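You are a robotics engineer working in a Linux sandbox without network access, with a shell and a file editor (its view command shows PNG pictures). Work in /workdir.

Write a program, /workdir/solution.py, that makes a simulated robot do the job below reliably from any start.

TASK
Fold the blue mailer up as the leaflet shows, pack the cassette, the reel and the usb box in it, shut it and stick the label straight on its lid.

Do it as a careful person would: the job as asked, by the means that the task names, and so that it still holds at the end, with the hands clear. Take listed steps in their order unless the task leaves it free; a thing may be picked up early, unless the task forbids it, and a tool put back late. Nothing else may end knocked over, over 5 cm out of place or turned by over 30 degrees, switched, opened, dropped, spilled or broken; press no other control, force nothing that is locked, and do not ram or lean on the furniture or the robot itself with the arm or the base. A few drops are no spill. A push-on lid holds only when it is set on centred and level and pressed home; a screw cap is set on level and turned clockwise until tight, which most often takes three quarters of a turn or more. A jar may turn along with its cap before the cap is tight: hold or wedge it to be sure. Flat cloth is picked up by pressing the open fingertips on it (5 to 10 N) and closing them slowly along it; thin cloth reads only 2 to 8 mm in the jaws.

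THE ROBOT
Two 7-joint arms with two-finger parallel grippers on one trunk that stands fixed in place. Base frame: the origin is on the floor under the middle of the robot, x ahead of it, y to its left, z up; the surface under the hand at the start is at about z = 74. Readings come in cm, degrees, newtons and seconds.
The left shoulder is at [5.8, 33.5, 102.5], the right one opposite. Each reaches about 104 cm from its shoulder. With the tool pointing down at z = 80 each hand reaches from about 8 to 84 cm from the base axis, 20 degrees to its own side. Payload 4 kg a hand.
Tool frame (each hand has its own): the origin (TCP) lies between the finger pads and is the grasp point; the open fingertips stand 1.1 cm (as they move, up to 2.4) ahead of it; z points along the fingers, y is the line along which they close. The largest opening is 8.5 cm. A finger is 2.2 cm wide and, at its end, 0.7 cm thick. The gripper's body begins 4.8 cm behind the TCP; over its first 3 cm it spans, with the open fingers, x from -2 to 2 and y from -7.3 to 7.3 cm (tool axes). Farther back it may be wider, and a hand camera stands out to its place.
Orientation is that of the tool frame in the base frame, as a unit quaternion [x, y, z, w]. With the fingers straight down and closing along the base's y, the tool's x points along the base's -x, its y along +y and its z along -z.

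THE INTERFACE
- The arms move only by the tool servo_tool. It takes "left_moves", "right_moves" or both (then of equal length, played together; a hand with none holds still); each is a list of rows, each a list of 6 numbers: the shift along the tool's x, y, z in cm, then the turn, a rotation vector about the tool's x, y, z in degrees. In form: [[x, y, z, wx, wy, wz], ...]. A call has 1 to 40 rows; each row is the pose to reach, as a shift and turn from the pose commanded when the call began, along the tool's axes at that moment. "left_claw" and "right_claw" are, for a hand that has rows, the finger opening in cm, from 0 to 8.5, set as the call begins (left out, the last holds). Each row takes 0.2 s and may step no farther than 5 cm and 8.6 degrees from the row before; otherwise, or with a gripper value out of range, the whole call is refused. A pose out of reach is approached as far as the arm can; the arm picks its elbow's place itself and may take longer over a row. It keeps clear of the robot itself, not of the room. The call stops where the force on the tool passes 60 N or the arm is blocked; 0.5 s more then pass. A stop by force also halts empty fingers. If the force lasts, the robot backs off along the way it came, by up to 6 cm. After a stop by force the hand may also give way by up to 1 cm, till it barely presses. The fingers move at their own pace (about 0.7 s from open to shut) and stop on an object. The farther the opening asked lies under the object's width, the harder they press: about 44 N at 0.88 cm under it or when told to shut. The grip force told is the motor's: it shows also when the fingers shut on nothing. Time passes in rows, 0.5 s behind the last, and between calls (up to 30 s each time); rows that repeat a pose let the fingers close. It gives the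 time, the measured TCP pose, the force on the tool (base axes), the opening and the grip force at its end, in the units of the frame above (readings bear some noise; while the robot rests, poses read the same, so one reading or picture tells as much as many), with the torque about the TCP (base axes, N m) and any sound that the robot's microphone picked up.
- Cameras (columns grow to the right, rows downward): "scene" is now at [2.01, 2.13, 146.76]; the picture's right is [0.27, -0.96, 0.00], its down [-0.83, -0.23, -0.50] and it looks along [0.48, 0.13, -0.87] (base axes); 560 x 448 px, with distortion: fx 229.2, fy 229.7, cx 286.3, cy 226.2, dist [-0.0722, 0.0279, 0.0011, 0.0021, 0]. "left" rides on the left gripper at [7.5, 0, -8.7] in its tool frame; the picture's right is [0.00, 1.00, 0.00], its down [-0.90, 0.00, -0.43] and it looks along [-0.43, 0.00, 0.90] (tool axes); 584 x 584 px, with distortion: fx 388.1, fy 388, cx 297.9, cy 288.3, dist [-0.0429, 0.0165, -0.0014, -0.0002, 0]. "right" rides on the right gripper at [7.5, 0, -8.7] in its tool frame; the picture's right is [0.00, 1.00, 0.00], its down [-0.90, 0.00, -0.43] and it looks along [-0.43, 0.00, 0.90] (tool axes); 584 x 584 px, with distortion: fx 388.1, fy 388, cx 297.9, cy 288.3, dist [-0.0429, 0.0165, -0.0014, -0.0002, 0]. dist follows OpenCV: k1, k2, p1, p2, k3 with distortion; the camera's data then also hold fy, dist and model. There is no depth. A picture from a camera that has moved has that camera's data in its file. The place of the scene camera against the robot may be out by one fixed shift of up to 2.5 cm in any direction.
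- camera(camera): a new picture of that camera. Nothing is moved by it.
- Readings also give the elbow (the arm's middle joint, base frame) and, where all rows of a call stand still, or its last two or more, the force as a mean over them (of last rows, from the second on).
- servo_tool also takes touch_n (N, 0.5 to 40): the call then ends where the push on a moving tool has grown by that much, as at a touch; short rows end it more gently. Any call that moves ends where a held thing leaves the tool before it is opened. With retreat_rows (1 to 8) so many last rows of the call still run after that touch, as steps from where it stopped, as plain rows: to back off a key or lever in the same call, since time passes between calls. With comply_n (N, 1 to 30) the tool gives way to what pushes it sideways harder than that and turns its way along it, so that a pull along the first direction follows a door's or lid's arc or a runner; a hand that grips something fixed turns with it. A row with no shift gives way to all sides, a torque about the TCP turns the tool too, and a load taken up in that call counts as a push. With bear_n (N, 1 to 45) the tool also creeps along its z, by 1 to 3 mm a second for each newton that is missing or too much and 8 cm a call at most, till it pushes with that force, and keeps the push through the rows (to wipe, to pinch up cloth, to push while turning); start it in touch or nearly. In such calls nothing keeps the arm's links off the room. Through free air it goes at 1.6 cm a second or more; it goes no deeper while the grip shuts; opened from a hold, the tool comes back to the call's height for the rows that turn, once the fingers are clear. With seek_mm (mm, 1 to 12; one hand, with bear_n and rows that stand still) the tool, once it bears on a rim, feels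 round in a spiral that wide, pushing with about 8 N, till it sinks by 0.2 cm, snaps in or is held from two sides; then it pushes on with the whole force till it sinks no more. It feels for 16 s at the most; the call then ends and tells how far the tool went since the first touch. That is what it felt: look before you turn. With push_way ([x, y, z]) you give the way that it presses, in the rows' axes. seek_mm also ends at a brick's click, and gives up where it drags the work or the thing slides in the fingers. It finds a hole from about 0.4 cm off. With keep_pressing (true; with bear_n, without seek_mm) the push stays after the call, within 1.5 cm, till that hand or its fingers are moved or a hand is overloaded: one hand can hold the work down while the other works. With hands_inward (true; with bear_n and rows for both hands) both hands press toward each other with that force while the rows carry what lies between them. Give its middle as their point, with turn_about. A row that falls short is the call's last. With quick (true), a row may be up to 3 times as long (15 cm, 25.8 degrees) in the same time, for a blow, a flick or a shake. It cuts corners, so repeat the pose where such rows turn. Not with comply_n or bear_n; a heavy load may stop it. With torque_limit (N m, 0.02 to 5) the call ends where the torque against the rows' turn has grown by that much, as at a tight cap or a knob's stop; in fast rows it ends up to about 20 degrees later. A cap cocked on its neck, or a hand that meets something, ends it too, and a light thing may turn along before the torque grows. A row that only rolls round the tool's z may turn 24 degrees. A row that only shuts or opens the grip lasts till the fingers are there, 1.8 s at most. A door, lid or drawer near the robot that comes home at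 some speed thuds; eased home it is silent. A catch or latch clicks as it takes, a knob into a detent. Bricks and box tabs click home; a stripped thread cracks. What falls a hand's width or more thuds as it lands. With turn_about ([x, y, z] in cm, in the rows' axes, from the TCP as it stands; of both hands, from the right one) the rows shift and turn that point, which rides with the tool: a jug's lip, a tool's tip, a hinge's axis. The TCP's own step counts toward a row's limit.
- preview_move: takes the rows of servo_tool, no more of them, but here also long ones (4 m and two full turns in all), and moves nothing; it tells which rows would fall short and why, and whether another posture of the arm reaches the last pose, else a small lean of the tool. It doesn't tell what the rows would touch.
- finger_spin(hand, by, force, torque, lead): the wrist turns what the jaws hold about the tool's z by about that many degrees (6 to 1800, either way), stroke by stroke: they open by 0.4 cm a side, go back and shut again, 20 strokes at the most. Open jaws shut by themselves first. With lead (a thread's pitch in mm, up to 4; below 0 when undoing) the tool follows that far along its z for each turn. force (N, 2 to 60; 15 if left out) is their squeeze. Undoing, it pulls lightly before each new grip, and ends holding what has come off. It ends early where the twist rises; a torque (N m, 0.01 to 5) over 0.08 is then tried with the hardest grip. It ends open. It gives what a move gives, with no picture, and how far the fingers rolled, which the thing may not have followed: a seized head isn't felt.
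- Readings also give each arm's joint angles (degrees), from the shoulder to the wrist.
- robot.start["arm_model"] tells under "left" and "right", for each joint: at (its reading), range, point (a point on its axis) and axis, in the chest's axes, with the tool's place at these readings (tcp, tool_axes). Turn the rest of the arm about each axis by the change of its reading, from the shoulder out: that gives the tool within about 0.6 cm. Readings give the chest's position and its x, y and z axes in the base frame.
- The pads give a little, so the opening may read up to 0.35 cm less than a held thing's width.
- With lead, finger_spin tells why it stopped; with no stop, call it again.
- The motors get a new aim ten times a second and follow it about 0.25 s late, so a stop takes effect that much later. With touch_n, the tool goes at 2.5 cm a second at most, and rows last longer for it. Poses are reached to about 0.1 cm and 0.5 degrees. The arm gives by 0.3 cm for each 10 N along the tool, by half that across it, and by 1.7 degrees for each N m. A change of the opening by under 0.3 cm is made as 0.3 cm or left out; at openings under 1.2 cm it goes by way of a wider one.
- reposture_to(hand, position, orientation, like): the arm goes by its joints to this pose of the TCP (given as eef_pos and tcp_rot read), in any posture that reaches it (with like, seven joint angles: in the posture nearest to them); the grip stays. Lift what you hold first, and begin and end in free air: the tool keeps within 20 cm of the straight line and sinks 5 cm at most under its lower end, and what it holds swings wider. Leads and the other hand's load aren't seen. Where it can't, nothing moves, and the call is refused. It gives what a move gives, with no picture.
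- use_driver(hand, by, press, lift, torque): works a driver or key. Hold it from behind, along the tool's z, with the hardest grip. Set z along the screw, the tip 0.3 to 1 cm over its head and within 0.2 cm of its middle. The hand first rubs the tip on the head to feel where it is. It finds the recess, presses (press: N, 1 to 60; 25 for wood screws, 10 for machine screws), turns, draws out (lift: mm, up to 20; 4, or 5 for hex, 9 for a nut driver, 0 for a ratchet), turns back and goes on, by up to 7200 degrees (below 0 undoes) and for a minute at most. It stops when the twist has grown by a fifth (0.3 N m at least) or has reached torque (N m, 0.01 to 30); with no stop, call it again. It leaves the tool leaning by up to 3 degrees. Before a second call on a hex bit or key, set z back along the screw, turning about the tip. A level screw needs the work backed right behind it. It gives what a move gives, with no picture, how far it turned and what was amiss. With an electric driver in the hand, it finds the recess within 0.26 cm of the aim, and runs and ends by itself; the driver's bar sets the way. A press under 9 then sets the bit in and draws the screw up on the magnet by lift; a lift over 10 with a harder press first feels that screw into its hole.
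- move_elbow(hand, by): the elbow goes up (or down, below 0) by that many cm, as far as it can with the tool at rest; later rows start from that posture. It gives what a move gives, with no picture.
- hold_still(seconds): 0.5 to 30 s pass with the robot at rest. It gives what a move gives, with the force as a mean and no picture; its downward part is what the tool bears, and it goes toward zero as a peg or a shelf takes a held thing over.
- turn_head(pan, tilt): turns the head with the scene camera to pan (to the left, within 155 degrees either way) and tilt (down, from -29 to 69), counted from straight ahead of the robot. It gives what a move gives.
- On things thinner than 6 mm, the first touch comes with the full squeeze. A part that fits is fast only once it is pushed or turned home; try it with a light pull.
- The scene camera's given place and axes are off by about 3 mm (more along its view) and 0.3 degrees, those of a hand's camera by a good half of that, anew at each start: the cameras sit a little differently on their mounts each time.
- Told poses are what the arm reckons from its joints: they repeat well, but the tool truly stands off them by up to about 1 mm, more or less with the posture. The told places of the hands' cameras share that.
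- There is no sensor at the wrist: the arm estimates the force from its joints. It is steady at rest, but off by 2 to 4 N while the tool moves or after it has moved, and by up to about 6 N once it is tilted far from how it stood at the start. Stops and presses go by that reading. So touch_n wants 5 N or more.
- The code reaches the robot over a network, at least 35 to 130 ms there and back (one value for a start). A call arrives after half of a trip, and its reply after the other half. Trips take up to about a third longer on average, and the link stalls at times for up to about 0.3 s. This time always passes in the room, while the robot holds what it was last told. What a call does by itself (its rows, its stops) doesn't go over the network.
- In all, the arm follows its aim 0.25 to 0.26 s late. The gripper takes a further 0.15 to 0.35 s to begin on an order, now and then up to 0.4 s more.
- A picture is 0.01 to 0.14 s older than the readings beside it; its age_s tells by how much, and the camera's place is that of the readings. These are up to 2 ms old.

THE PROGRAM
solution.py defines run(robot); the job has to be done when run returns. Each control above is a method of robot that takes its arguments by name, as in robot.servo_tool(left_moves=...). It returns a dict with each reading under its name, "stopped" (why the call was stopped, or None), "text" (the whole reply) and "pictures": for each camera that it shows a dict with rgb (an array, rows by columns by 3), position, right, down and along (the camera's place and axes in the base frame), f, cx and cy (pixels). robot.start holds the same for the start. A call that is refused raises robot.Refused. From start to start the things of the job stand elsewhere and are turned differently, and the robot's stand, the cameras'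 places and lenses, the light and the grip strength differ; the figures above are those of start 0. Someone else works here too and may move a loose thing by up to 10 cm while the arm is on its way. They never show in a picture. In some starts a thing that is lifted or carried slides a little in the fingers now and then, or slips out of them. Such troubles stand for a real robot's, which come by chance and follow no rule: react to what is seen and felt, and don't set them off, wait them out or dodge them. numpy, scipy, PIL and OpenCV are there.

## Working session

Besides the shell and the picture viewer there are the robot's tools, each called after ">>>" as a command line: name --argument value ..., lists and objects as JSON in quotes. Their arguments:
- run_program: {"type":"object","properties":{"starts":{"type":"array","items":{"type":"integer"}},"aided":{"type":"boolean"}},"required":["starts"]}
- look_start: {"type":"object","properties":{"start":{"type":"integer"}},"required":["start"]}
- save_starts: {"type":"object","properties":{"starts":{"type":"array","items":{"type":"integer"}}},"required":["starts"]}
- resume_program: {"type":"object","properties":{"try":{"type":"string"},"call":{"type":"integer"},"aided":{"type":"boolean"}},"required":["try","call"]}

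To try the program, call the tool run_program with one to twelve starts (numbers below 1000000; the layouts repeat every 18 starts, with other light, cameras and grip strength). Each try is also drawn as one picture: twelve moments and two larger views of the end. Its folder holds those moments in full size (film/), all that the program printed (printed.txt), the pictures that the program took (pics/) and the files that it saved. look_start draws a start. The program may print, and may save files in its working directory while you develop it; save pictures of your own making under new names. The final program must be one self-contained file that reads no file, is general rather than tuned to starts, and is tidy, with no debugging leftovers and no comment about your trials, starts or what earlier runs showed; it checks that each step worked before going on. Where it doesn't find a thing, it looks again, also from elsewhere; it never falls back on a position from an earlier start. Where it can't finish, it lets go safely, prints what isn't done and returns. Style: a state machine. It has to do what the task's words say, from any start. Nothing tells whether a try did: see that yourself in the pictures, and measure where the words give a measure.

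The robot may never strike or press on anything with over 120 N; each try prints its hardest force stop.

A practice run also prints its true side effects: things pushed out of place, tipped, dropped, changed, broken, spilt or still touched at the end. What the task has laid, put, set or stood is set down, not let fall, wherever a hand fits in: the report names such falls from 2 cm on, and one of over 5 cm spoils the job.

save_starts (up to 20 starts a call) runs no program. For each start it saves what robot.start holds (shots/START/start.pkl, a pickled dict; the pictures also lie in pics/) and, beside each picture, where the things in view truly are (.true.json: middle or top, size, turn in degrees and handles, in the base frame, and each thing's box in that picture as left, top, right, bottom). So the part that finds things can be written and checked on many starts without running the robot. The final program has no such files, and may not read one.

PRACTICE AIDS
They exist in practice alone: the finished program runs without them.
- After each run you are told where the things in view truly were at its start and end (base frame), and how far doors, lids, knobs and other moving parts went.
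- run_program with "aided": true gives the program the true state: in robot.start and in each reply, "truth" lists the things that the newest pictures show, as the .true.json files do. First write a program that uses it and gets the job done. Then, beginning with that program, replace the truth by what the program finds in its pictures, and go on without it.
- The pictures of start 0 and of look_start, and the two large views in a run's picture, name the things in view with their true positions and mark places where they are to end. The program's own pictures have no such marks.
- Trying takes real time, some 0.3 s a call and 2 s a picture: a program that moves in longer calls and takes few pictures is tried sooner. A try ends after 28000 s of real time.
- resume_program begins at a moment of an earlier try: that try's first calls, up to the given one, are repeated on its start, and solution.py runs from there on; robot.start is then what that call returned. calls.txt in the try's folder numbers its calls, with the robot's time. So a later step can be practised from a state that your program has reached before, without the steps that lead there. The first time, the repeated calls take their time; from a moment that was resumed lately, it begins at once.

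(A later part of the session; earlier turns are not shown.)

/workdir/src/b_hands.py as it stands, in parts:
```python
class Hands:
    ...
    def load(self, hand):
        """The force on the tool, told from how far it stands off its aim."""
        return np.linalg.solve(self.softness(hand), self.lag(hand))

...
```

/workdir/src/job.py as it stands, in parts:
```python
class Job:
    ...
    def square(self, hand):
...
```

>>> resume_program --try "035_start6" --call 96 --aided true

```text
start 6: the program ran to its end; ended at 263 s after 16 calls; force stops 0; side effects: none; picture: runs/036_start6/film.png
truly, at the start (base frame, cm): blue mailer middle [45.4, 0.3, 74.1], turned -85.0 degrees; cassette middle [76.5, -14.7, 74.8], turned -70.0 degrees; blue mailer inside top [45.8, 0.3, 74.3], turned -85.0 degrees; reel middle [45.3, -29.3, 74.8], turned -78.0 degrees; usb box middle [64.8, -19.9, 74.8], turned 152.0 degrees; label middle [50.0, 43.0, 81.5], turned -73.0 degrees; blue mailer left back ear middle [53.0, 12.6, 74.1], turned to 0.0 degrees (shut 90.0, open 0.0); blue mailer left outer wall middle [44.2, 12.9, 74.1], turned to -0.0 degrees (shut 90.0, open 0.0); blue mailer left wall top middle [43.8, 16.4, 74.1], turned to 0.0 degrees (shut 90.0, open 0.0); blue mailer left lid wing middle [61.9, 12.6, 74.1], turned to 0.0 degrees (shut 90.0, open 0.0); blue mailer left inner wall middle [43.5, 19.9, 74.1], turned to 0.0 degrees (shut 90.0, open 0.0); blue mailer back wall middle [54.2, 1.2, 74.1], turned to -0.0 degrees (shut 90.0, open 0.0); blue mailer right inner wall middle [47.2, -19.3, 74.1], turned to 0.0 degrees (shut 90.0, open 0.0); blue mailer lid middle [62.9, 2.0, 74.1], turned to -0.0 degrees (shut 90.0, open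 0.0); blue mailer right wall top middle [46.9, -15.8, 74.1], turned to 0.0 degrees (shut 90.0, open 0.0); blue mailer left front ear middle [35.5, 10.9, 74.1], turned to -0.0 degrees (shut 90.0, open 0.0)
truly, at the end (base frame, cm): blue mailer middle [46.0, 0.5, 74.1], turned -83.0 degrees; cassette middle [76.5, -14.7, 74.8], turned -70.0 degrees; blue mailer inside top [46.3, 0.6, 74.3], turned -83.0 degrees; reel middle [45.3, -29.3, 74.8], turned -78.0 degrees; label middle [50.0, 43.0, 81.5], turned -73.0 degrees; blue mailer left wall top middle [44.9, 9.5, 80.6], turned to 93.0 degrees (shut 90.0, open 0.0); blue mailer left lid wing middle [51.1, 11.8, 86.1], turned to 0.4 degrees (shut 90.0, open 0.0); blue mailer left inner wall middle [44.9, 9.1, 77.4], turned to 86.4 degrees (shut 90.0, open 0.0); blue mailer left outer wall middle [44.8, 9.8, 77.4], turned to 89.6 degrees (shut 90.0, open 0.0); blue mailer left front ear middle [41.8, 9.1, 77.2], turned to 89.5 degrees (shut 90.0, open 0.0); blue mailer lid middle [52.4, 1.3, 86.1], turned to -9.9 degrees (shut 90.0, open 0.0); blue mailer right lid wing middle [53.6, -9.2, 86.1], turned to 1.1 degrees (shut 90.0, open 0.0); blue mailer back wall middle [51.5, 1.2, 77.4], turned to 90.6 degrees (shut 90.0, open 0.0); blue mailer tuck flap middle [53.7, 1.5, 94.3], turned to 0.7 degrees (shut 90.0, open 0.0); blue mailer right front ear middle [44.0, -8.7, 77.2], turned to 92.5 degrees (shut 90.0, open 0.0); blue mailer front wall middle [40.4, -0.1, 77.4], turned to 91.1 degrees (shut 90.0, open 0.0)
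truly, parts that move: blue mailer left back ear turns from 90 (shut) to 0 (open) degrees: 0 at the start, 0 to 90.5 on the way, 89.5 at the end; blue mailer left outer wall turns from 90 (shut) to 0 (open) degrees: -0 at the start, -0 to 90.4 on the way, 89.6 at the end; blue mailer left wall top turns from 90 (shut) to 0 (open) degrees: 0 at the start, 0 to 94 on the way, 93 at the end; blue mailer left lid wing turns from 90 (shut) to 0 (open) degrees: 0 at the start, 0 to 0.5 on the way, 0.4 at the end; blue mailer left inner wall turns from 90 (shut) to 0 (open) degrees: 0 at the start, 0 to 109.4 on the way, 86.4 at the end; blue mailer back wall turns from 90 (shut) to 0 (open) degrees: -0 at the start, -0 to 91.9 on the way, 90.6 at the end; blue mailer right inner wall turns from 90 (shut) to 0 (open) degrees: 0 at the start, 0 to 0 on the way, 0 at the end; blue mailer lid turns from 90 (shut) to 0 (open) degrees: -0 at the start, -9.9 to -0 on the way, -9.9 at the end
=91 front=91 LBE=90 LFE=90 LI=104 LO=90 LT=75 lid=-10 RFE=92 RW=1 | 46.0,0.4,-83.2 t0 | lF[0,-1,3]L[-1,1,2] rF[2,0,0]L[0,0,0] 
237 down 3 77.56 1.6: back=91 front=91 LBE=90 LFE=90 LI=104 LO=90 LT=75 lid=-10 RFE=92 RW=1 | 46.0,0.4,-83.3 t0 | lF[0,-1,2]L[-1,1,2] rF[1,0,0]L[0,0,0] 
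238 down 4 77.48 1.6: back=91 front=91 LBE=90 LFE=90 LI=101 LO=90 LT=78 lid=-10 RFE=92 RW=1 | 46.0,0.4,-83.3 t0 | lF[0,0,7]L[-2,1,6] rF[1,0,0]L[0,0,0] 
239 down 5 77.4 1.6: back=91 front=91 LBE=90 LFE=90 LI=98 LO=90 LT=81 lid=-10 RFE=92 RW=1 | 46.0,0.4,-83.3 t0 | lF[-1,0,12]L[-3,1,11] rF[2,0,1]L[0,0,0] ['heard: click, click']
241 down 6 77.38 1.6: back=91 front=91 LBE=90 LFE=90 LI=98 LO=90 LT=81 lid=-10 RFE=92 RW=1 | 46.0,0.4,-83.3 t0 | lF[-2,1,16]L[-4,2,17] rF[2,0,0]L[0,0,0] 
242 down 7 77.32 1.6: back=91 front=91 LBE=90 LFE=90 LI=94 LO=90 LT=86 lid=-10 RFE=92 RW=1 | 46.0,0.4,-83.3 t0 | lF[-3,1,22]L[-5,2,22] rF[2,0,0]L[-1,0,1] 
243 down 8 77.28 1.6: back=91 front=91 LBE=90 LFE=90 LI=91 LO=90 LT=90 lid=-10 RFE=92 RW=1 | 46.0,0.4,-83.3 t0 | lF[-4,2,27]L[-6,3,28] rF[2,0,0]L[-1,0,1] 
245 down 9 77.22 1.6: back=91 front=91 LBE=90 LFE=90 LI=88 LO=90 LT=93 lid=-10 RFE=92 RW=1 | 46.0,0.4,-83.3 t0 | lF[-6,3,34]L[-8,3,33] rF[2,0,0]L[-1,0,1] 
246 down 10 77.21 1.6: back=91 front=91 LBE=90 LFE=90 LI=86 LO=90 LT=94 lid=-10 RFE=92 RW=1 | 46.0,0.4,-83.1 t0 | lF[-8,4,38]L[-9,4,39] rF[1,0,0]L[-1,0,1] 
248 down 11 77.18 1.6: back=91 front=91 LBE=90 LFE=90 LI=86 LO=90 LT=94 lid=-10 RFE=92 RW=1 | 46.0,0.4,-83.1 t0 | lF[-9,3,45]L[-11,5,45] rF[1,0,0]L[-1,0,1] 
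250 dwelt: back=91 front=91 LBE=90 LFE=90 LI=86 LO=90 LT=94 lid=-10 RFE=92 RW=1 | 46.0,0.4,-83.1 t0 | lF[-8,3,45]L[-10,5,45] rF[1,0,0]L[-1,0,1] 
-0.041]
right_wrist_force: [1.4, 0.0, 0.5]
right_mean force: [1.42, 0.01, 0.42]
right_torque: [-0.09, 0.25, 0.03]
right_gripper_width: 0.0
right_grip_force: 34.4
right_joint angles: [-19.9, 37.5, -59.7, 104.9, 27.4, 50.6, 93.5]
right_elbow: [29.42, -42.4, 136.19]
chest position: [-0.04, 0.01, 102.48]
chest axes: [[1.0, 0.0, 0.0008], [0.0, 1.0, 0.0], [-0.0008, 0.0, 1.0]]
head pan, tilt: [5.9, 54.8]
252 open: back=91 front=91 LBE=90 LFE=90 LI=86 LO=90 LT=93 lid=-10 RFE=92 RW=1 | 46.0,0.5,-83.0 t0 | lF[1,0,1]L[-2,2,3] rF[2,0,1]L[0,0,0] 
253 up: back=91 LBE=90 LFE=90 LI=86 LO=90 LT=93 lid=-10 RFE=92 RW=1 tuck=1 | 46.0,0.5,-83.0 t0 | lF[0,-2,1]L[-1,2,3] rF[2,1,2]L[0,0,0] 
263 dwelt: back=91 LBE=90 LFE=90 LI=86 LO=90 LT=93 lid=-10 RFE=92 RW=1 tuck=1 | 46.0,0.5,-83.0 t0 | lF[0,-2,1]L[-1,2,3] rF[2,0,2]L[0,0,0]
```

```bash
cd /workdir
python3 - <<'E'
import json
T=json.load(open('/workdir/shots/6/pics/000_scene.true.json'))
for t in (T if isinstance(T,list) else T['things']):
    if not t['name'].startswith('blue mailer ') or 'inside' in t['name']: print(t)
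E
```

```text
{'name': 'blue mailer', 'centre': [45.4, 0.3, 74.1], 'size': [18.6, 11.3, 0.3], 'yaw': -85.0, 'tilt': 0, 'foot_top_z': [74.0, 74.3], 'box': [267, 238, 341, 277]}
{'name': 'cassette', 'centre': [76.5, -14.7, 74.8], 'size': [7.4, 5.2, 1.6], 'yaw': -70.0, 'tilt': 0, 'foot_top_z': [74.0, 75.6], 'box': [345, 166, 373, 185]}
{'name': 'blue mailer inside', 'top': [45.8, 0.3, 74.3], 'size': [14.2, 8.6], 'yaw': -85.0}
{'name': 'reel', 'centre': [45.3, -29.3, 74.8], 'size': [5.4, 5.4, 1.6], 'yaw': -78.0, 'tilt': 0, 'foot_top_z': [74.0, 75.6], 'box': [407, 256, 430, 278]}
{'name': 'usb box', 'centre': [64.8, -19.9, 74.8], 'size': [8.0, 4.2, 1.6], 'yaw': 152.0, 'tilt': 0, 'foot_top_z': [74.0, 75.6], 'box': [364, 192, 389, 219]}
{'name': 'label', 'centre': [50.0, 43.0, 81.5], 'size': [10.0, 9.1, 0.0], 'yaw': -73.0, 'tilt': 0, 'foot_top_z': [81.4, 81.6], 'box': [126, 197, 165, 231]}
```

```bash
cd /workdir; ls; ls src runs | head -120
```

```text
__pycache__
dev
pics
runs
shots
solution.py
src
start0
runs:
002_start8
003_start6
004_start9
005_start9
006_start9
007_start9
008_start9
009_start9
010_start9
011_start6
012_start9
013_start9
014_start9
015_start9
016_start27
016_start45
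016_start9
017_start9
018_start9
019_start9
020_start6
021_start6
022_start6
023_start6
024_start6
025_start6
026_start6
027_start6
028_start6
029_start6
030_start6
031_start6
032_start6
033_start6
034_start6
035_start6
036_start6

src:
a_base.py
b_hands.py
c_mailer.py
e10.py
e11.py
e12.py
e13.py
e14.py
e15.py
e16.py
e17.py
e18.py
e19.py
e20.py
e21.py
e8.py
e9.py
fake.py
job.py
mk.sh
x_dev.py
```

```bash
cd /workdir/src; cat mk.sh a_base.py b_hands.py
```

```text
#!/bin/sh
# usage: mk.sh file...  (joined after the common parts)
cd /workdir/src && cat a_base.py b_hands.py c_mailer.py "$@" > ../solution.py && python3 -m py_compile ../solution.py
import math
import re
import numpy as np
import cv2
from scipy.spatial.transform import Rotation as Rot

TABLE = 74.0
SIDE = {'left': -1, 'right': 1}
CAM_AT = np.array([7.5, 0, -8.7])
CAM_AXES = np.array([[0, 1, 0], [-0.9023, 0, -0.4311], [-0.4311, 0, 0.9023]]).T
UP = np.array([0, 0, 1.0])
JOINT_STIFFNESS = np.array([115e3] * 4 + [60e3] * 3)
TOOL_GIVE = np.diag([0.015, 0.015, 0.03])


class Failed(Exception):
    """A step that did not work."""


def vec(*v):
    return np.array(v, float)


def unit(v):
    v = np.asarray(v, float)
    return v / np.linalg.norm(v)


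def wrap(a, about=0.0, period=360.0):
    return (a - about + period / 2) % period - period / 2 + about


def turn(axis, deg):
    return cv2.Rodrigues(np.asarray(axis, float) * math.radians(deg))[0]


def heading(deg):
    return vec(math.cos(math.radians(deg)), math.sin(math.radians(deg)), 0)


def tool(lean_x, lean_y, camera):
    """Tool axes: the wrist leans toward +x and +y by these degrees, the camera stands at that heading."""
    return turn((-lean_y, lean_x, 0), 1) @ turn(UP, camera) @ np.diag([1.0, -1, -1])


def untool(R, hand):
    """The arguments of tool() for these axes, with the heading in the range that this wrist can turn through."""
    up = -R[:, 2]
    size = math.hypot(up[0], up[1])
    lean = up[:2] / max(size, 1e-9) * math.degrees(math.atan2(size, up[2]))
    x = turn((-lean[1], lean[0], 0), -1) @ R[:, 0]
    return vec(*lean, wrap(math.degrees(math.atan2(x[1], x[0])), 60 * SIDE[hand]))


def tip_length(opening):
    """How far the fingertips stand ahead of the TCP."""
    return math.sqrt(5.715 ** 2 - (opening / 2 - 0.53) ** 2) - 3.3


def corner(R, way, opening=0.0):
    """The point of the fingertips, in tool axes, that lies farthest along a direction."""
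    d = np.clip(8 * R.T @ way, -1, 1)
    return vec(1.1 * d[0], (opening / 2 + 0.7) * d[1], tip_length(opening))


def ramp(x, xs, ys):
    return float(np.interp(x, xs, ys))


def other(hand):
    return 'left' if hand == 'right' else 'right'


class Hands:
    """Moves the arms along poses (position, axes) given in the base frame."""

    def __init__(self, robot):
        self.robot = robot
        self.last = dict(robot.start)
        self.aim = {h: self.pose(h) for h in SIDE}
        self.carrying = False

    def pose(self, hand):
        return vec(*self.last[hand + '_eef_pos']), Rot.from_quat(self.last[hand + '_tcp_rot']).as_matrix()

    def force(self, hand):
        return vec(*self.last[hand + '_wrist_force'])

    def opening(self, hand):
        return self.last[hand + '_gripper_width']

    def lag(self, hand):
        return self.pose(hand)[0] - self.aim[hand][0]

    def softness(self, hand):
        """The matrix that takes a force on the fingertips to how far they give."""
        model = self.robot.start['arm_model'][hand]
        R, t, points, axes = np.eye(3), np.zeros(3), [], []
        for now, then, point, axis in zip(self.last[hand + '_joint angles'], model['at'], model['point'], model['axis']):
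            points.append(R @ point + t)
            axes.append(R @ axis)
            E = turn(unit(axis), now - then)
            R, t = R @ E, t + R @ (point - E @ point)
        J = np.cross(axes, R @ model['tcp'] + t - np.array(points)).T
        axes = self.aim[hand][1]
        return J @ np.diag(1 / JOINT_STIFFNESS) @ J.T + axes @ TOOL_GIVE @ axes.T

    def load(self, hand):
        """The force on the tool, told from how far it stands off its aim."""
        return np.linalg.solve(self.softness(hand), self.lag(hand))

    def pushing(self, hand, pose, force):
        """The aim that makes the tool, stopped at this pose, push with this force."""
        return pose[0] + self.softness(hand) @ force, pose[1]

    def rows(self, hand, poses, step):
        out, (p0, R0) = [], self.aim[hand]
        for p1, R1 in poses:
            a0, a1 = untool(R0, hand), untool(R1, hand)
            angle = np.linalg.norm(a1 - a0) * (1 + 0.004 * np.hypot(*np.maximum(abs(a0[:2]), abs(a1[:2]))))
            n = max(1, math.ceil(np.linalg.norm(p1 - p0) / step), math.ceil(angle / 7.5))
            out += [(p0 + (p1 - p0) * k / n, tool(*(a0 + (a1 - a0) * k / n))) for k in range(1, n + 1)]
            p0, R0 = p1, R1
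        return out

    def move(self, paths, claws=None, step=4.0, rest=0, **how):
        """Runs each hand through its poses; returns why it stopped early, or None."""
        rows = {h: self.rows(h, poses, step) for h, poses in paths.items()}
        n = max(map(len, rows.values())) + rest
        rows = {h: r + r[-1:] * (n - len(r)) for h, r in rows.items()}
        claws = {h + '_claw': float(w) for h, w in (claws or {}).items() if w is not None}
        while n:
            size = min(n, 40)
            for h, r in rows.items():
                for k in range(1, size):
                    if np.trace(self.aim[h][1].T @ r[k][1]) < -0.8:
                        size = k
                        break
            args = {}
            for h, r in rows.items():
                p0, R0 = self.aim[h]
                args[h + '_moves'] = [[*map(float, R0.T @ (p - p0)), *map(float, Rot.from_matrix(R0.T @ R).as_rotvec(degrees=True))]
                                      for p, R in r[:size]]
            self.last.update(self.robot.servo_tool(**args, **claws, **how))
            why = self.last['stopped'] or ('out of reach' if 'out of reach' in self.last['text'] else None)
            slid = why and re.search(r'row (\d+).*held thing left', why)
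            if slid and not self.carrying:
                size, why = int(slid[1]) - 1, None
            for h in rows:
                self.aim[h] = self.pose(h) if why or slid else rows[h][size - 1]
                rows[h] = rows[h][size:]
            if why:
                return why
            n, claws = n - size, {}
        return None

    def go(self, hand, *poses, claw=None, **how):
        why = self.move({hand: poses}, {hand: claw}, **how)
        if why:
            raise Failed(f'the {hand} hand was stopped: {why}')

    def both(self, left, right, claws=(None, None), **how):
        why = self.move({'left': left, 'right': right}, dict(zip(SIDE, claws)), **how)
        if why:
            raise Failed(f'the hands were stopped: {why}')

    def raised(self, hand, height):
        """The present aim, moved straight up to at least this height over the table."""
        p, R = self.aim[hand]
        return vec(p[0], p[1], max(p[2], TABLE + height)), R

    def wait(self, seconds):
        self.last.update(self.robot.hold_still(seconds=seconds))

    def picture(self, camera):
        self.last.update(self.robot.camera(camera=camera))
        return self.last['pictures'][camera]
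```

```bash
cd /workdir/src; cat c_mailer.py x_dev.py job.py
```

```text
CARD = 0.3


def mailer_panels():
    """The blank as name: (parent, point on the crease, its axis, outline). X runs along the box, Y toward the lid."""
    def strip(x, y0, y1):
        return [(-x, y0), (x, y0), (x, y1), (-x, y1)]
    tuck = [(7.8, 23.06), (7.8, 26.6), (7.5, 27.75), (6.65, 28.6), (5.5, 28.9)]
    panels = {'base': (None, (0, 0), (1, 0), strip(9.32, -5.65, 5.65)),
              'front': ('base', (0, -5.65), (-1, 0), strip(9.1, -12.12, -5.65)),
              'back': ('base', (0, 5.65), (1, 0), strip(9.1, 5.65, 12.14)),
              'lid': ('back', (0, 12.14), (1, 0), strip(8.18, 12.14, 23.06)),
              'tuck': ('lid', (0, 23.06), (1, 0), tuck + [(-x, y) for x, y in tuck[::-1]])}
    ear = [(9.0, 6.0), (14.2, 6.0), (14.2, 10.35), (11.7, 11.75), (9.0, 11.9)]
    sides = {'outer': ('base', [(9.32, -5.8), (15.83, -5.8), (15.83, 5.8), (9.32, 5.8)]),
             'top': ('outer', [(15.83, -5.35), (16.5, -5.35), (16.5, 5.35), (15.83, 5.35)]),
             'inner': ('top', [(16.5, -5.33), (22.7, -5.05), (22.7, 5.05), (16.5, 5.33)]),
             'back ear': ('back', ear),
             'front ear': ('front', [(x, -y) for x, y in ear]),
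             'wing': ('lid', [(8.18, 12.3), (9.6, 12.7), (11.0, 13.65), (12.4, 15.1), (13.75, 17.05), (13.75, 20.4), (8.18, 22.35)])}
    for hand, s in SIDE.items():
        for name, (parent, outline) in sides.items():
            panels[f'{hand} {name}'] = (f'{hand} {parent}' if parent in sides else parent, (s * outline[0][0], 0), (0, -s),
                                        [(s * x, y) for x, y in outline])
    return {name: (parent, vec(*at, CARD / 2), vec(*axis, 0), np.array(outline, float))
            for name, (parent, at, axis, outline) in panels.items()}


PANELS = mailer_panels()


class Mailer:
    """Where the mailer lies and how far each crease is folded."""

    def __init__(self, x, y, yaw, folds=None):
        self.x, self.y, self.yaw = x, y, yaw
        self.folds = {name: 0.0 for name in PANELS}
        self.folds.update(folds or {})

    def folded(self, folds):
        return Mailer(self.x, self.y, self.yaw, {**self.folds, **folds})

    def frame(self, panel='base'):
        """Axes and origin that take a point of the flat blank to where that panel now has it."""
        parent, at, axis, _ = PANELS[panel]
        if parent is None:
            R0, t0 = turn(UP, self.yaw), vec(self.x, self.y, TABLE)
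            at = PANELS['back'][1]
            axis = -axis
        else:
            R0, t0 = self.frame(parent)
        R = turn(axis, self.folds[panel])
        return R0 @ R, t0 + R0 @ (at - R @ at)

    def point(self, x, y, z=0.0, panel='base'):
        R, t = self.frame(panel)
        return R @ vec(x, y, z) + t

    def tool(self, lean_x, lean_y, camera=-90):
        return turn(UP, self.yaw) @ tool(lean_x, lean_y, camera)

    def tip_at(self, x, y, z, R, opening=0.0):
        """The pose with the lowest point of the fingertips at this place of the mailer's frame."""
        return self.point(x, y, z) - R @ corner(R, -UP, opening), R

    def way(self, x, y, z=0.0):
        return turn(UP, self.yaw) @ vec(x, y, z)

    def face_push(self, panel, x, y, R, gap=0.0, tip=None):
        """The pose in which the fingertips touch the panel's outer face at this point of the blank."""
        if tip is None:
            tip = corner(R, self.frame(panel)[0][:, 2])
        return self.point(x, y, -gap, panel) - R @ tip, R

    def edge_push(self, panel, x, y, along, R, overlap, gap=0.0, opening=0.0):
        """The pose in which the panel's edge lies on the side of the shut fingers, this far up from their tips.

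        Where the tips would then pass through the panel, they touch its face instead."""
        P = self.frame(panel)[0]
        edge, inward, z = self.point(x, y, 0, panel), P[:, 2], R[:, 2]
        outward = P @ vec(along[1], -along[0], 0)
        toward = unit(np.cross(P @ vec(*along, 0), z))
        toward *= np.sign(toward @ (inward - outward))
        depth = z @ inward
        if depth > 0:
            z, toward = unit(z - depth * inward), inward
        return edge + overlap * z - gap * toward - R @ corner(R, toward, opening), R


# ---- experiment helpers (truth based)
import time
NAMES = {'back wall': 'back', 'front wall': 'front', 'lid': 'lid', 'tuck flap': 'tuck'}
for _h in SIDE:
    NAMES.update({f'{_h} outer wall': f'{_h} outer', f'{_h} wall top': f'{_h} top', f'{_h} inner wall': f'{_h} inner',
                  f'{_h} back ear': f'{_h} back ear', f'{_h} front ear': f'{_h} front ear', f'{_h} lid wing': f'{_h} wing'})
PIV = {'back': (0, 5.65), 'front': (0, -5.65), 'left outer': (-9.32, 0), 'right outer': (9.32, 0)}
def tr(b):
    return {NAMES.get(t['name'].replace('blue mailer ', ''), t['name']): t for t in b.last['truth']}
def true_box(b, old=None):
    T = tr(b); m = T['blue mailer']
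    src = []; dst = []
    for n, q in PIV.items():
        if n in T: src.append(q); dst.append(T[n]['pivot'][:2])
    folds = dict(old.folds) if old else {}
    folds.update({n: t['now'] for n, t in T.items() if n in PANELS and 'now' in t})
    M0 = Mailer(0, 0, 0, folds)
    for n in ('lid', 'tuck', 'left top', 'right top', 'left inner', 'right inner'):
        if n in T:
            ch = n; ok = True
            while PANELS[ch][0] != 'base':
                ch = PANELS[ch][0]; ok &= ch in T or abs(folds.get(ch, 0)) < 1
            if ok: src.append(M0.point(*PANELS[n][1], n)[:2]); dst.append(T[n]['pivot'][:2])
    if len(src) < 2: src.append((0, 0)); dst.append(m['centre'][:2])
    src = np.array(src, float); dst = np.array(dst, float)
    s = src - src.mean(0); d = dst - dst.mean(0); a0 = math.radians(m['yaw'])
    a = math.atan2((s[:, 0] * d[:, 1] - s[:, 1] * d[:, 0]).sum() + 40 * math.sin(a0), (s * d).sum() + 40 * math.cos(a0))
    c = dst.mean(0) - turn(UP, math.degrees(a))[:2, :2] @ src.mean(0)
    return Mailer(c[0], c[1], math.degrees(a), folds)
def short(n): return ''.join(w[0] for w in n.split()).upper() if ' ' in n else n
def show(b, tag):
    if 'truth' not in b.last: print(tag); return
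    T = tr(b); m = T.get('blue mailer', {})
    s = ' '.join(f"{short(n)}={t['now']:.0f}" for n, t in sorted(T.items()) if 'now' in t and abs(t['now']) > 0.6)
    f = ' '.join(f"{h[0]}F{np.round(b.force(h)).astype(int).tolist()}L{np.round(b.load(h)).astype(int).tolist()}".replace(' ', '') for h in SIDE)
    snd = [l for l in b.last['text'].split('\n') if 'sound' in l or 'heard' in l or 'short' in l or 'click' in l]
    for h in SIDE: LOG.append((h, b.last[h + '_joint angles'], b.lag(h), b.force(h), b.last[h + '_torque']))
    M = true_box(b) if m else Mailer(0, 0, 0)
    print(f"{b.last.get('time_s', 0):.0f} {tag}: {s} | {M.x:.1f},{M.y:.1f},{M.yaw:.1f} t{m.get('tilt')} | {f} {snd or ''}")
LOG = []
def savelog():
    import pickle; pickle.dump(LOG, open('log.pkl', 'wb'))
def resync(b):
    for h in SIDE:
        F = b.force(h)
        if np.linalg.norm(F) > 9:
            b.aim[h] = b.aim[h][0] - b.softness(h) @ F, b.aim[h][1]
def free(b, hand):
    b.wait(0.5); b.aim[hand] = b.pose(hand)


class Job:
    def __init__(self, robot):
        self.b = Hands(robot)
        self.M = true_box(self.b)

    def sync(self, **folds):
        self.M = true_box(self.b, self.M.folded({k.replace('_', ' '): v for k, v in folds.items()}))

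    def hold(self, hand, x, y, R, force=22, brace=(0, 0), via=()):
        b, M = self.b, self.M
        b.go(hand, *via, M.tip_at(x, y, 0.9, R))
        on = M.tip_at(x, y, CARD, R)
        b.go(hand, on, b.pushing(hand, on, M.way(0, 0, -force / 2)), b.pushing(hand, on, M.way(*brace, -force)), rest=1)

    def let_go(self, hand, *via):
        p, R = self.b.pose(hand)
        self.b.go(hand, (p, R), (p + 1.5 * UP, R), *via)

    def pry(self, hand, edge, inward, R, force, angles):
        """edge(a): pose at the edge; pushes with the force, then follows."""
        b = self.b
        start = edge(0)
        b.go(hand, (start[0] - 1.5 * inward + 1.5 * UP, R), (start[0] - 1.0 * inward - 0.1 * UP, R))
        extra = b.softness(hand) @ (force * inward - 2 * UP)
        for _ in range(3):
            b.go(hand, (start[0] + extra, R), step=0.7, rest=1); show(b, 'pry')
            short = force - (-b.load(hand) @ inward)
            if short < 2:
                break
            extra += b.softness(hand) @ ((short + 1) * inward)
        at = b.pose(hand)[0] - start[0]
        at[2] = 0
        b.go(hand, *[(edge(a)[0] + at + b.softness(hand) @ (force * inward), R) for a in angles], rest=4)
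        return at

    def open_up(self):
        b, M = self.b, self.M
        far, near = M.tool(8, 0, 90), M.tool(0, 0)
        b.both([M.tip_at(-3.5, -14.2, 15, near), M.tip_at(-3.5, -14.2, 2, near)], [M.tip_at(16, 9, 24, far), M.tip_at(3, 9, 8, far)], (0, 0))
        self.hold('right', 3, 9, far, 26, (0, -4)); show(b, 'hold back')
        edge = lambda a: M.folded({'base': a}).edge_push('front', -3.5, -12.12, (1, 0), near, 0.05)
        at = self.pry('left', edge, M.way(0, 1), near, 12, (3, 8, 14, 20, 26, 31, 36, 42)); show(b, 'lift')
        R = M.tool(0, -30)
        arc = lambda a: self.M.folded({'front': a, 'back': 0}).edge_push('front', -3.5, -12.12, (1, 0), R, 2.0)
        b.go('left', M.tip_at(-3.5, -12, 12, near), M.tip_at(-3.5, -15, 11, near), M.tip_at(-3.5, -15, 4, R), M.tip_at(-3.5, -14, 0.2, R), arc(28), step=3); show(b, 'under')
        self.let_go('right', M.tip_at(3, 9, 4, far), M.tip_at(4, 0, 4, far))
        self.hold('right', 4, 0, far); show(b, 'hold base')
        b.go('left', *map(arc, (35, 42, 50)), rest=2); show(b, 'front 50')
        self.sync(front=20, back=11)
        M = self.M
        b.go('left', arc(38), M.tip_at(-3.5, -16, 3, R), M.tip_at(-3.5, -14, 8, R), M.tip_at(-4, -3.3, 7, M.tool(-10, -41))); show(b, 'front free')

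    def back_wall(self):
        b, M = self.b, self.M
        far, Rs = M.tool(8, 0, 90), M.tool(40, -5, 90)
        self.let_go('right', M.tip_at(4, 0, 4, far), M.tip_at(10, 10, 12, far), M.tip_at(13, 25.5, 12, Rs))
        self.hold('left', -4, -3.3, M.tool(-10, -41)); show(b, 'hold front')
        self.sync(); M = self.M

        def raise_lid(a):
            R = M.tool(ramp(a, (20, 70), (40, 50)), ramp(a, (30, 80), (-5, 16)), 90)
            return M.folded({'back': a, 'lid': 0, 'tuck': 0}).edge_push('tuck', 7.8, 24.8, (0, 1), R, 2.0)

        def push_lid(a, s):
            R = M.tool(ramp(a, (112, 140), (50, 15)), ramp(a, (90, 120, 140), (20, 8, 12)), 90)
            state = M.folded({'back': a, 'lid': -max(0, a - 128) * 1.1})
            return state.face_push('back', ramp(a, (112, 140), (6.5, 3.5)), 5.65 + s, R)
        b.go('right', M.tip_at(12, 25.5, 0.4, Rs), raise_lid(9)); show(b, 'under lid')
        b.go('right', *map(raise_lid, (13, 19, 25, 31, 38, 45, 52, 59, 66, 73, 80))); show(b, 'lid 80')
        b.go('right', push_lid(86, 17), push_lid(90, 13), push_lid(94, 10)); show(b, 'low')
        b.go('right', push_lid(102, 9), push_lid(110, 7), push_lid(116, 5.6), *[push_lid(a, 5.4) for a in (124, 132)]); show(b, 'over 132')
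        b.go('right', *[push_lid(a, 5.4) for a in (140, 148, 156, 165)]); show(b, 'over')
        b.wait(3); show(b, 'dwelt')
        b.go('right', push_lid(171, 5.4), push_lid(177, 5.4)); show(b, 'over more')
        for _ in range(3): b.wait(3); show(b, 'dwelt')
        p, R = push_lid(80, 9)
        b.go('right', push_lid(165, 5.4), push_lid(150, 5.4), push_lid(135, 5.4), push_lid(120, 5.4), push_lid(105, 6), push_lid(92, 7), (p, R), (p + M.way(3, 5, 2), R), (p + M.way(13, 6, 4), R)); show(b, 'released')
        self.sync(back=90, lid=-8)

    def front_wall(self):
        b, M = self.b, self.M
        R0 = M.tool(0, -18)
        b.go('right', M.tip_at(26, 2, 14, M.tool(15, 0, 90)), M.tip_at(24, -4, 14, M.tool(10, 0, 180)), M.tip_at(16, -8, 12, M.tool(5, 0)))
        Rh = M.tool(-16, -14)
        self.let_go('left', M.tip_at(-4, -2, 2, M.tool(-10, -41)), M.tip_at(-4.2, 2.4, 2, Rh))
        self.hold('left', -4.2, 2.4, Rh, 25); show(b, 'hold')
        self.sync(); M = self.M

        def arc(a):
            return M.folded({'front': a}).edge_push('front', 6.3, -12.12, (1, 0), M.tool(ramp(a, (30, 90), (0, 10)), -ramp(a, (90, 125), (18, 5))), 1.4)
        b.go('right', M.tip_at(6, -14.5, 5, R0), M.tip_at(6, -14.5, 0.2, R0), arc(23), *map(arc, range(32, 163, 10)), arc(165)); show(b, 'front over')
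        b.wait(3); show(b, 'dwelt')
        b.go('right', arc(171)); show(b, 'over more')
        for _ in range(2): b.wait(3); show(b, 'dwelt')
        b.go('right', *map(arc, (160, 150, 135, 115, 95, 75)), M.tip_at(6, -12, 8, M.tool(0, -5))); show(b, 'released')
        self.sync(front=90)

    def ears(self, hand):
        b, s = self.b, SIDE[hand]
        for wall, t in (('front', -1), ('back', 1)):
            M, ear = self.M, f'{hand} {wall} ear'

            def arc(a, gap=0):
                R = M.tool(s * ramp(a, (30, 90, 150), (45, 30, 22)), ramp(a, (-45, 0, 60, 150), (20, 8, -10, -14))) if t > 0 else M.tool(s * ramp(a, (0, 90), (8, 20)), ramp(a, (100, 150), (0, 6)))
                return M.folded({ear: a}).face_push(ear, s * ramp(a, (20, 60), (13.2, 12.8)), t * 8.4, R, gap)
            p, R = arc(-45, 1.5)
            b.go(hand, (p + M.way(s * 6, 0, 6), R), (p + M.way(s * 3, 0, 0), R), (p, R), *map(arc, range(-39, 150, 13)), arc(154)); show(b, ear)
            b.wait(5); show(b, 'dwelt')
            b.go(hand, *map(arc, (140, 125, 105, 85, 70)), M.tip_at(s * 16, 0, 4, M.tool(s * 30, -5))); show(b, 'released')
            self.sync(**{ear: 89})

    def swap(self, hand):
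        b, M, s = self.b, self.M, SIDE[hand]
        Rh = M.tool(s * 13, -1, -90 - 45 * s)
        self.let_go(other(hand), M.tip_at(-s * 3.5, 0, 10, M.tool(-s * 10, -3)), M.tip_at(-s * 20, -6, 12, M.tool(-s * 15, 0)))
        self.hold(hand, s * 3.0, 0.7, Rh, 22, via=[b.raised(hand, 12), M.tip_at(s * 4, -1, 10, Rh), M.tip_at(s * 3, 0.3, 4, Rh)]); show(b, 'swapped')
        self.sync()

    def square(self, hand):
        b, M, s = self.b, self.M, SIDE[hand]
        R = M.tool(s * 55, 22, 90)
        push = lambda a, gap=0: M.folded({'back': 81 + a / 3, 'lid': -21 + a}).face_push('lid', s * 6, 20, R, gap)
        b.go(hand, M.tip_at(s * 22, 0, 12, M.tool(s * 30, 0, -90 - 90 * s)), M.tip_at(s * 22, 8, 15, M.tool(s * 40, 10, 90)), M.tip_at(s * 19, 16, 14, R), push(0, 2)); show(b, 'behind')
        for a in (10, 18, 26):
            b.go(hand, push(a), rest=1); show(b, f'push {a}')
        b.go(hand, push(15), push(0, 2), M.tip_at(s * 19, 16, 14, R), M.tip_at(s * 22, 8, 15, M.tool(s * 40, 10, 90)), M.tip_at(s * 22, -4, 14, M.tool(s * 20, 0, -90 - 90 * s))); show(b, 'back free')
        R = M.tool(s * 28, -4)
        push = lambda a, gap=0: M.folded({'front': a}).face_push('front', s * 7.6, -10.9, R, gap)
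        b.go(hand, M.tip_at(s * 14, -9, 8, R), push(78, 1.5), push(85), push(93), rest=2); show(b, 'front')
        b.go(hand, push(80, 1.5), M.tip_at(s * 16, -8, 9, R)); show(b, 'front free')
        self.sync(front=90, back=90)

    def side_lift(self, hand):
        b, M, s = self.b, self.M, SIDE[hand]
        outer, top, inner = (f'{hand} {n}' for n in ('outer', 'top', 'inner'))
        state = lambda a, g: M.folded({outer: a, top: g / 2, inner: g / 2})
        R = M.tool(0, 0, 90 + 90 * s)
        b.go(hand, M.tip_at(s * 25, 0, 9, M.tool(0, 0)), M.tip_at(s * 25, 0, 3, R))
        edge = lambda g: state(0, g).edge_push(inner, s * 22.7, 0, (0, s), R, 0.05)
        self.pry(hand, edge, M.way(-s, 0), R, 11, (5, 12, 20, 28, 36, 44, 52)); show(b, 'lifted')
        b.go(hand, M.tip_at(s * 25, 0, 6, R)); show(b, 'free')
        self.sync(**{top: 0, inner: 18}); M = self.M
        R = M.tool(s * 35, 0)
        up = lambda a, overlap=2.0: M.folded({outer: a, top: a / 6, inner: 18 + min(a / 2, 15)}).edge_push(inner, s * 22.7, 0, (0, s), M.tool(s * ramp(a, (10, 60), (35, 50)), 0), overlap)
        b.go(hand, M.tip_at(s * 25, 0, 5, R), M.tip_at(s * 24, 0, 0.25, R), up(0, 1.4)); show(b, 'under')
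        b.go(hand, up(4, 1.5), up(9, 1.7), *map(up, (16, 24, 32))); show(b, 'up 32')
        b.go(hand, *map(up, (40, 48, 56, 64, 72)), rest=5); show(b, 'up 72')
        b.go(hand, up(55), up(38), M.tip_at(s * 22, 0, 7, M.tool(s * 55, 0))); show(b, 'free')
        self.sync(**{outer: 37, top: 3, inner: 19})

    def side_roll(self, hand):
        b, M, s = self.b, self.M, SIDE[hand]
        outer, top, inner = (f'{hand} {n}' for n in ('outer', 'top', 'inner'))
        state = lambda a, g: M.folded({outer: a, top: min(g / 2, 42), inner: g - min(g / 2, 42)})
        y0 = 2.2

        def push(a, g, gap=0):
            R = turn(M.way(0, 1), s * 55) @ M.tool(0, -10)
            y = np.sign(R[:, 1] @ M.way(-s, 0))
            return state(a, g).face_push(inner, s * 21.2, y0, R, gap, tip=vec(0, y * (3.6 + ramp(a + g, (120, 145), (0.7, 0))), tip_length(7.2)))

        def pinch(g, h, tilt=0):
            S = state(90, g)
            o, i = S.point(s * (9.32 + h), 0, 0, outer), S.point(s * 21.2, 0, 0, inner)
            d = i - o
            lean = math.degrees(math.atan2(max(d[2], 0), d @ M.way(-s, 0))) if g < 150 else 0
            R = turn(M.way(0, 1), s * lean) @ M.tool(0, -tilt)
            w = abs(d @ R[:, 1])
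            y = np.sign(R[:, 1] @ M.way(s, 0))
            return S.face_push(outer, s * (9.32 + h), y0, R, tip=vec(0, y * w / 2, tip_length(w))), w
        p, R = push(37, 22, 2)
        b.go(hand, (p + M.way(s * 2, 0, 2), R), claw=7.2, rest=3)
        b.go(hand, (p, R), push(37, 22), push(48, 30), push(60, 40)); show(b, 'push 60')
        b.go(hand, push(74, 48), push(87, 55)); show(b, 'push 87')
        for g, h, tilt in ((65, 4.2, 10), (80, 4.2, 10), (95, 4.2, 10), (110, 4.2, 10), (125, 4.0, 14), (140, 3.2, 22), (155, 2.7, 33), (168, 2.4, 33)):
            pose, w = pinch(g, h, tilt)
            b.go(hand, pose, claw=w, rest=1); show(b, f'g {g} w {w:.1f} {b.opening(hand)}')
            if g == 95:
                Rh = b.aim[other(hand)][1]
                self.let_go(other(hand), M.tip_at(-s * 5, 0, 10, Rh), M.tip_at(-s * 14, -3, 14, Rh)); show(b, 'holder off')
        (p, R), _ = pinch(180, 2.2, 33)
        p += M.way(-s * 0.2, 0)
        b.go(hand, (p, R), claw=1.25, rest=4); show(b, f'w {b.opening(hand)}')
        for k in range(1, 9):
            print(b.move({hand: [(p - 0.3 * k * UP, R)]}, rest=3) or "", end=""); show(b, f'down {k} {b.pose(hand)[0][2]} {b.opening(hand)}')
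            if b.force(hand)[2] > 33: break
        b.wait(2); show(b, 'dwelt')
        b.move({hand: [b.aim[hand]]}, {hand: 0}, rest=8); show(b, 'squeeze')
        b.go(hand, (p, R), claw=2.5, rest=4); show(b, 'open')
        b.picture(hand)
        self.sync(**{outer: 90, top: 90, inner: 90})
```

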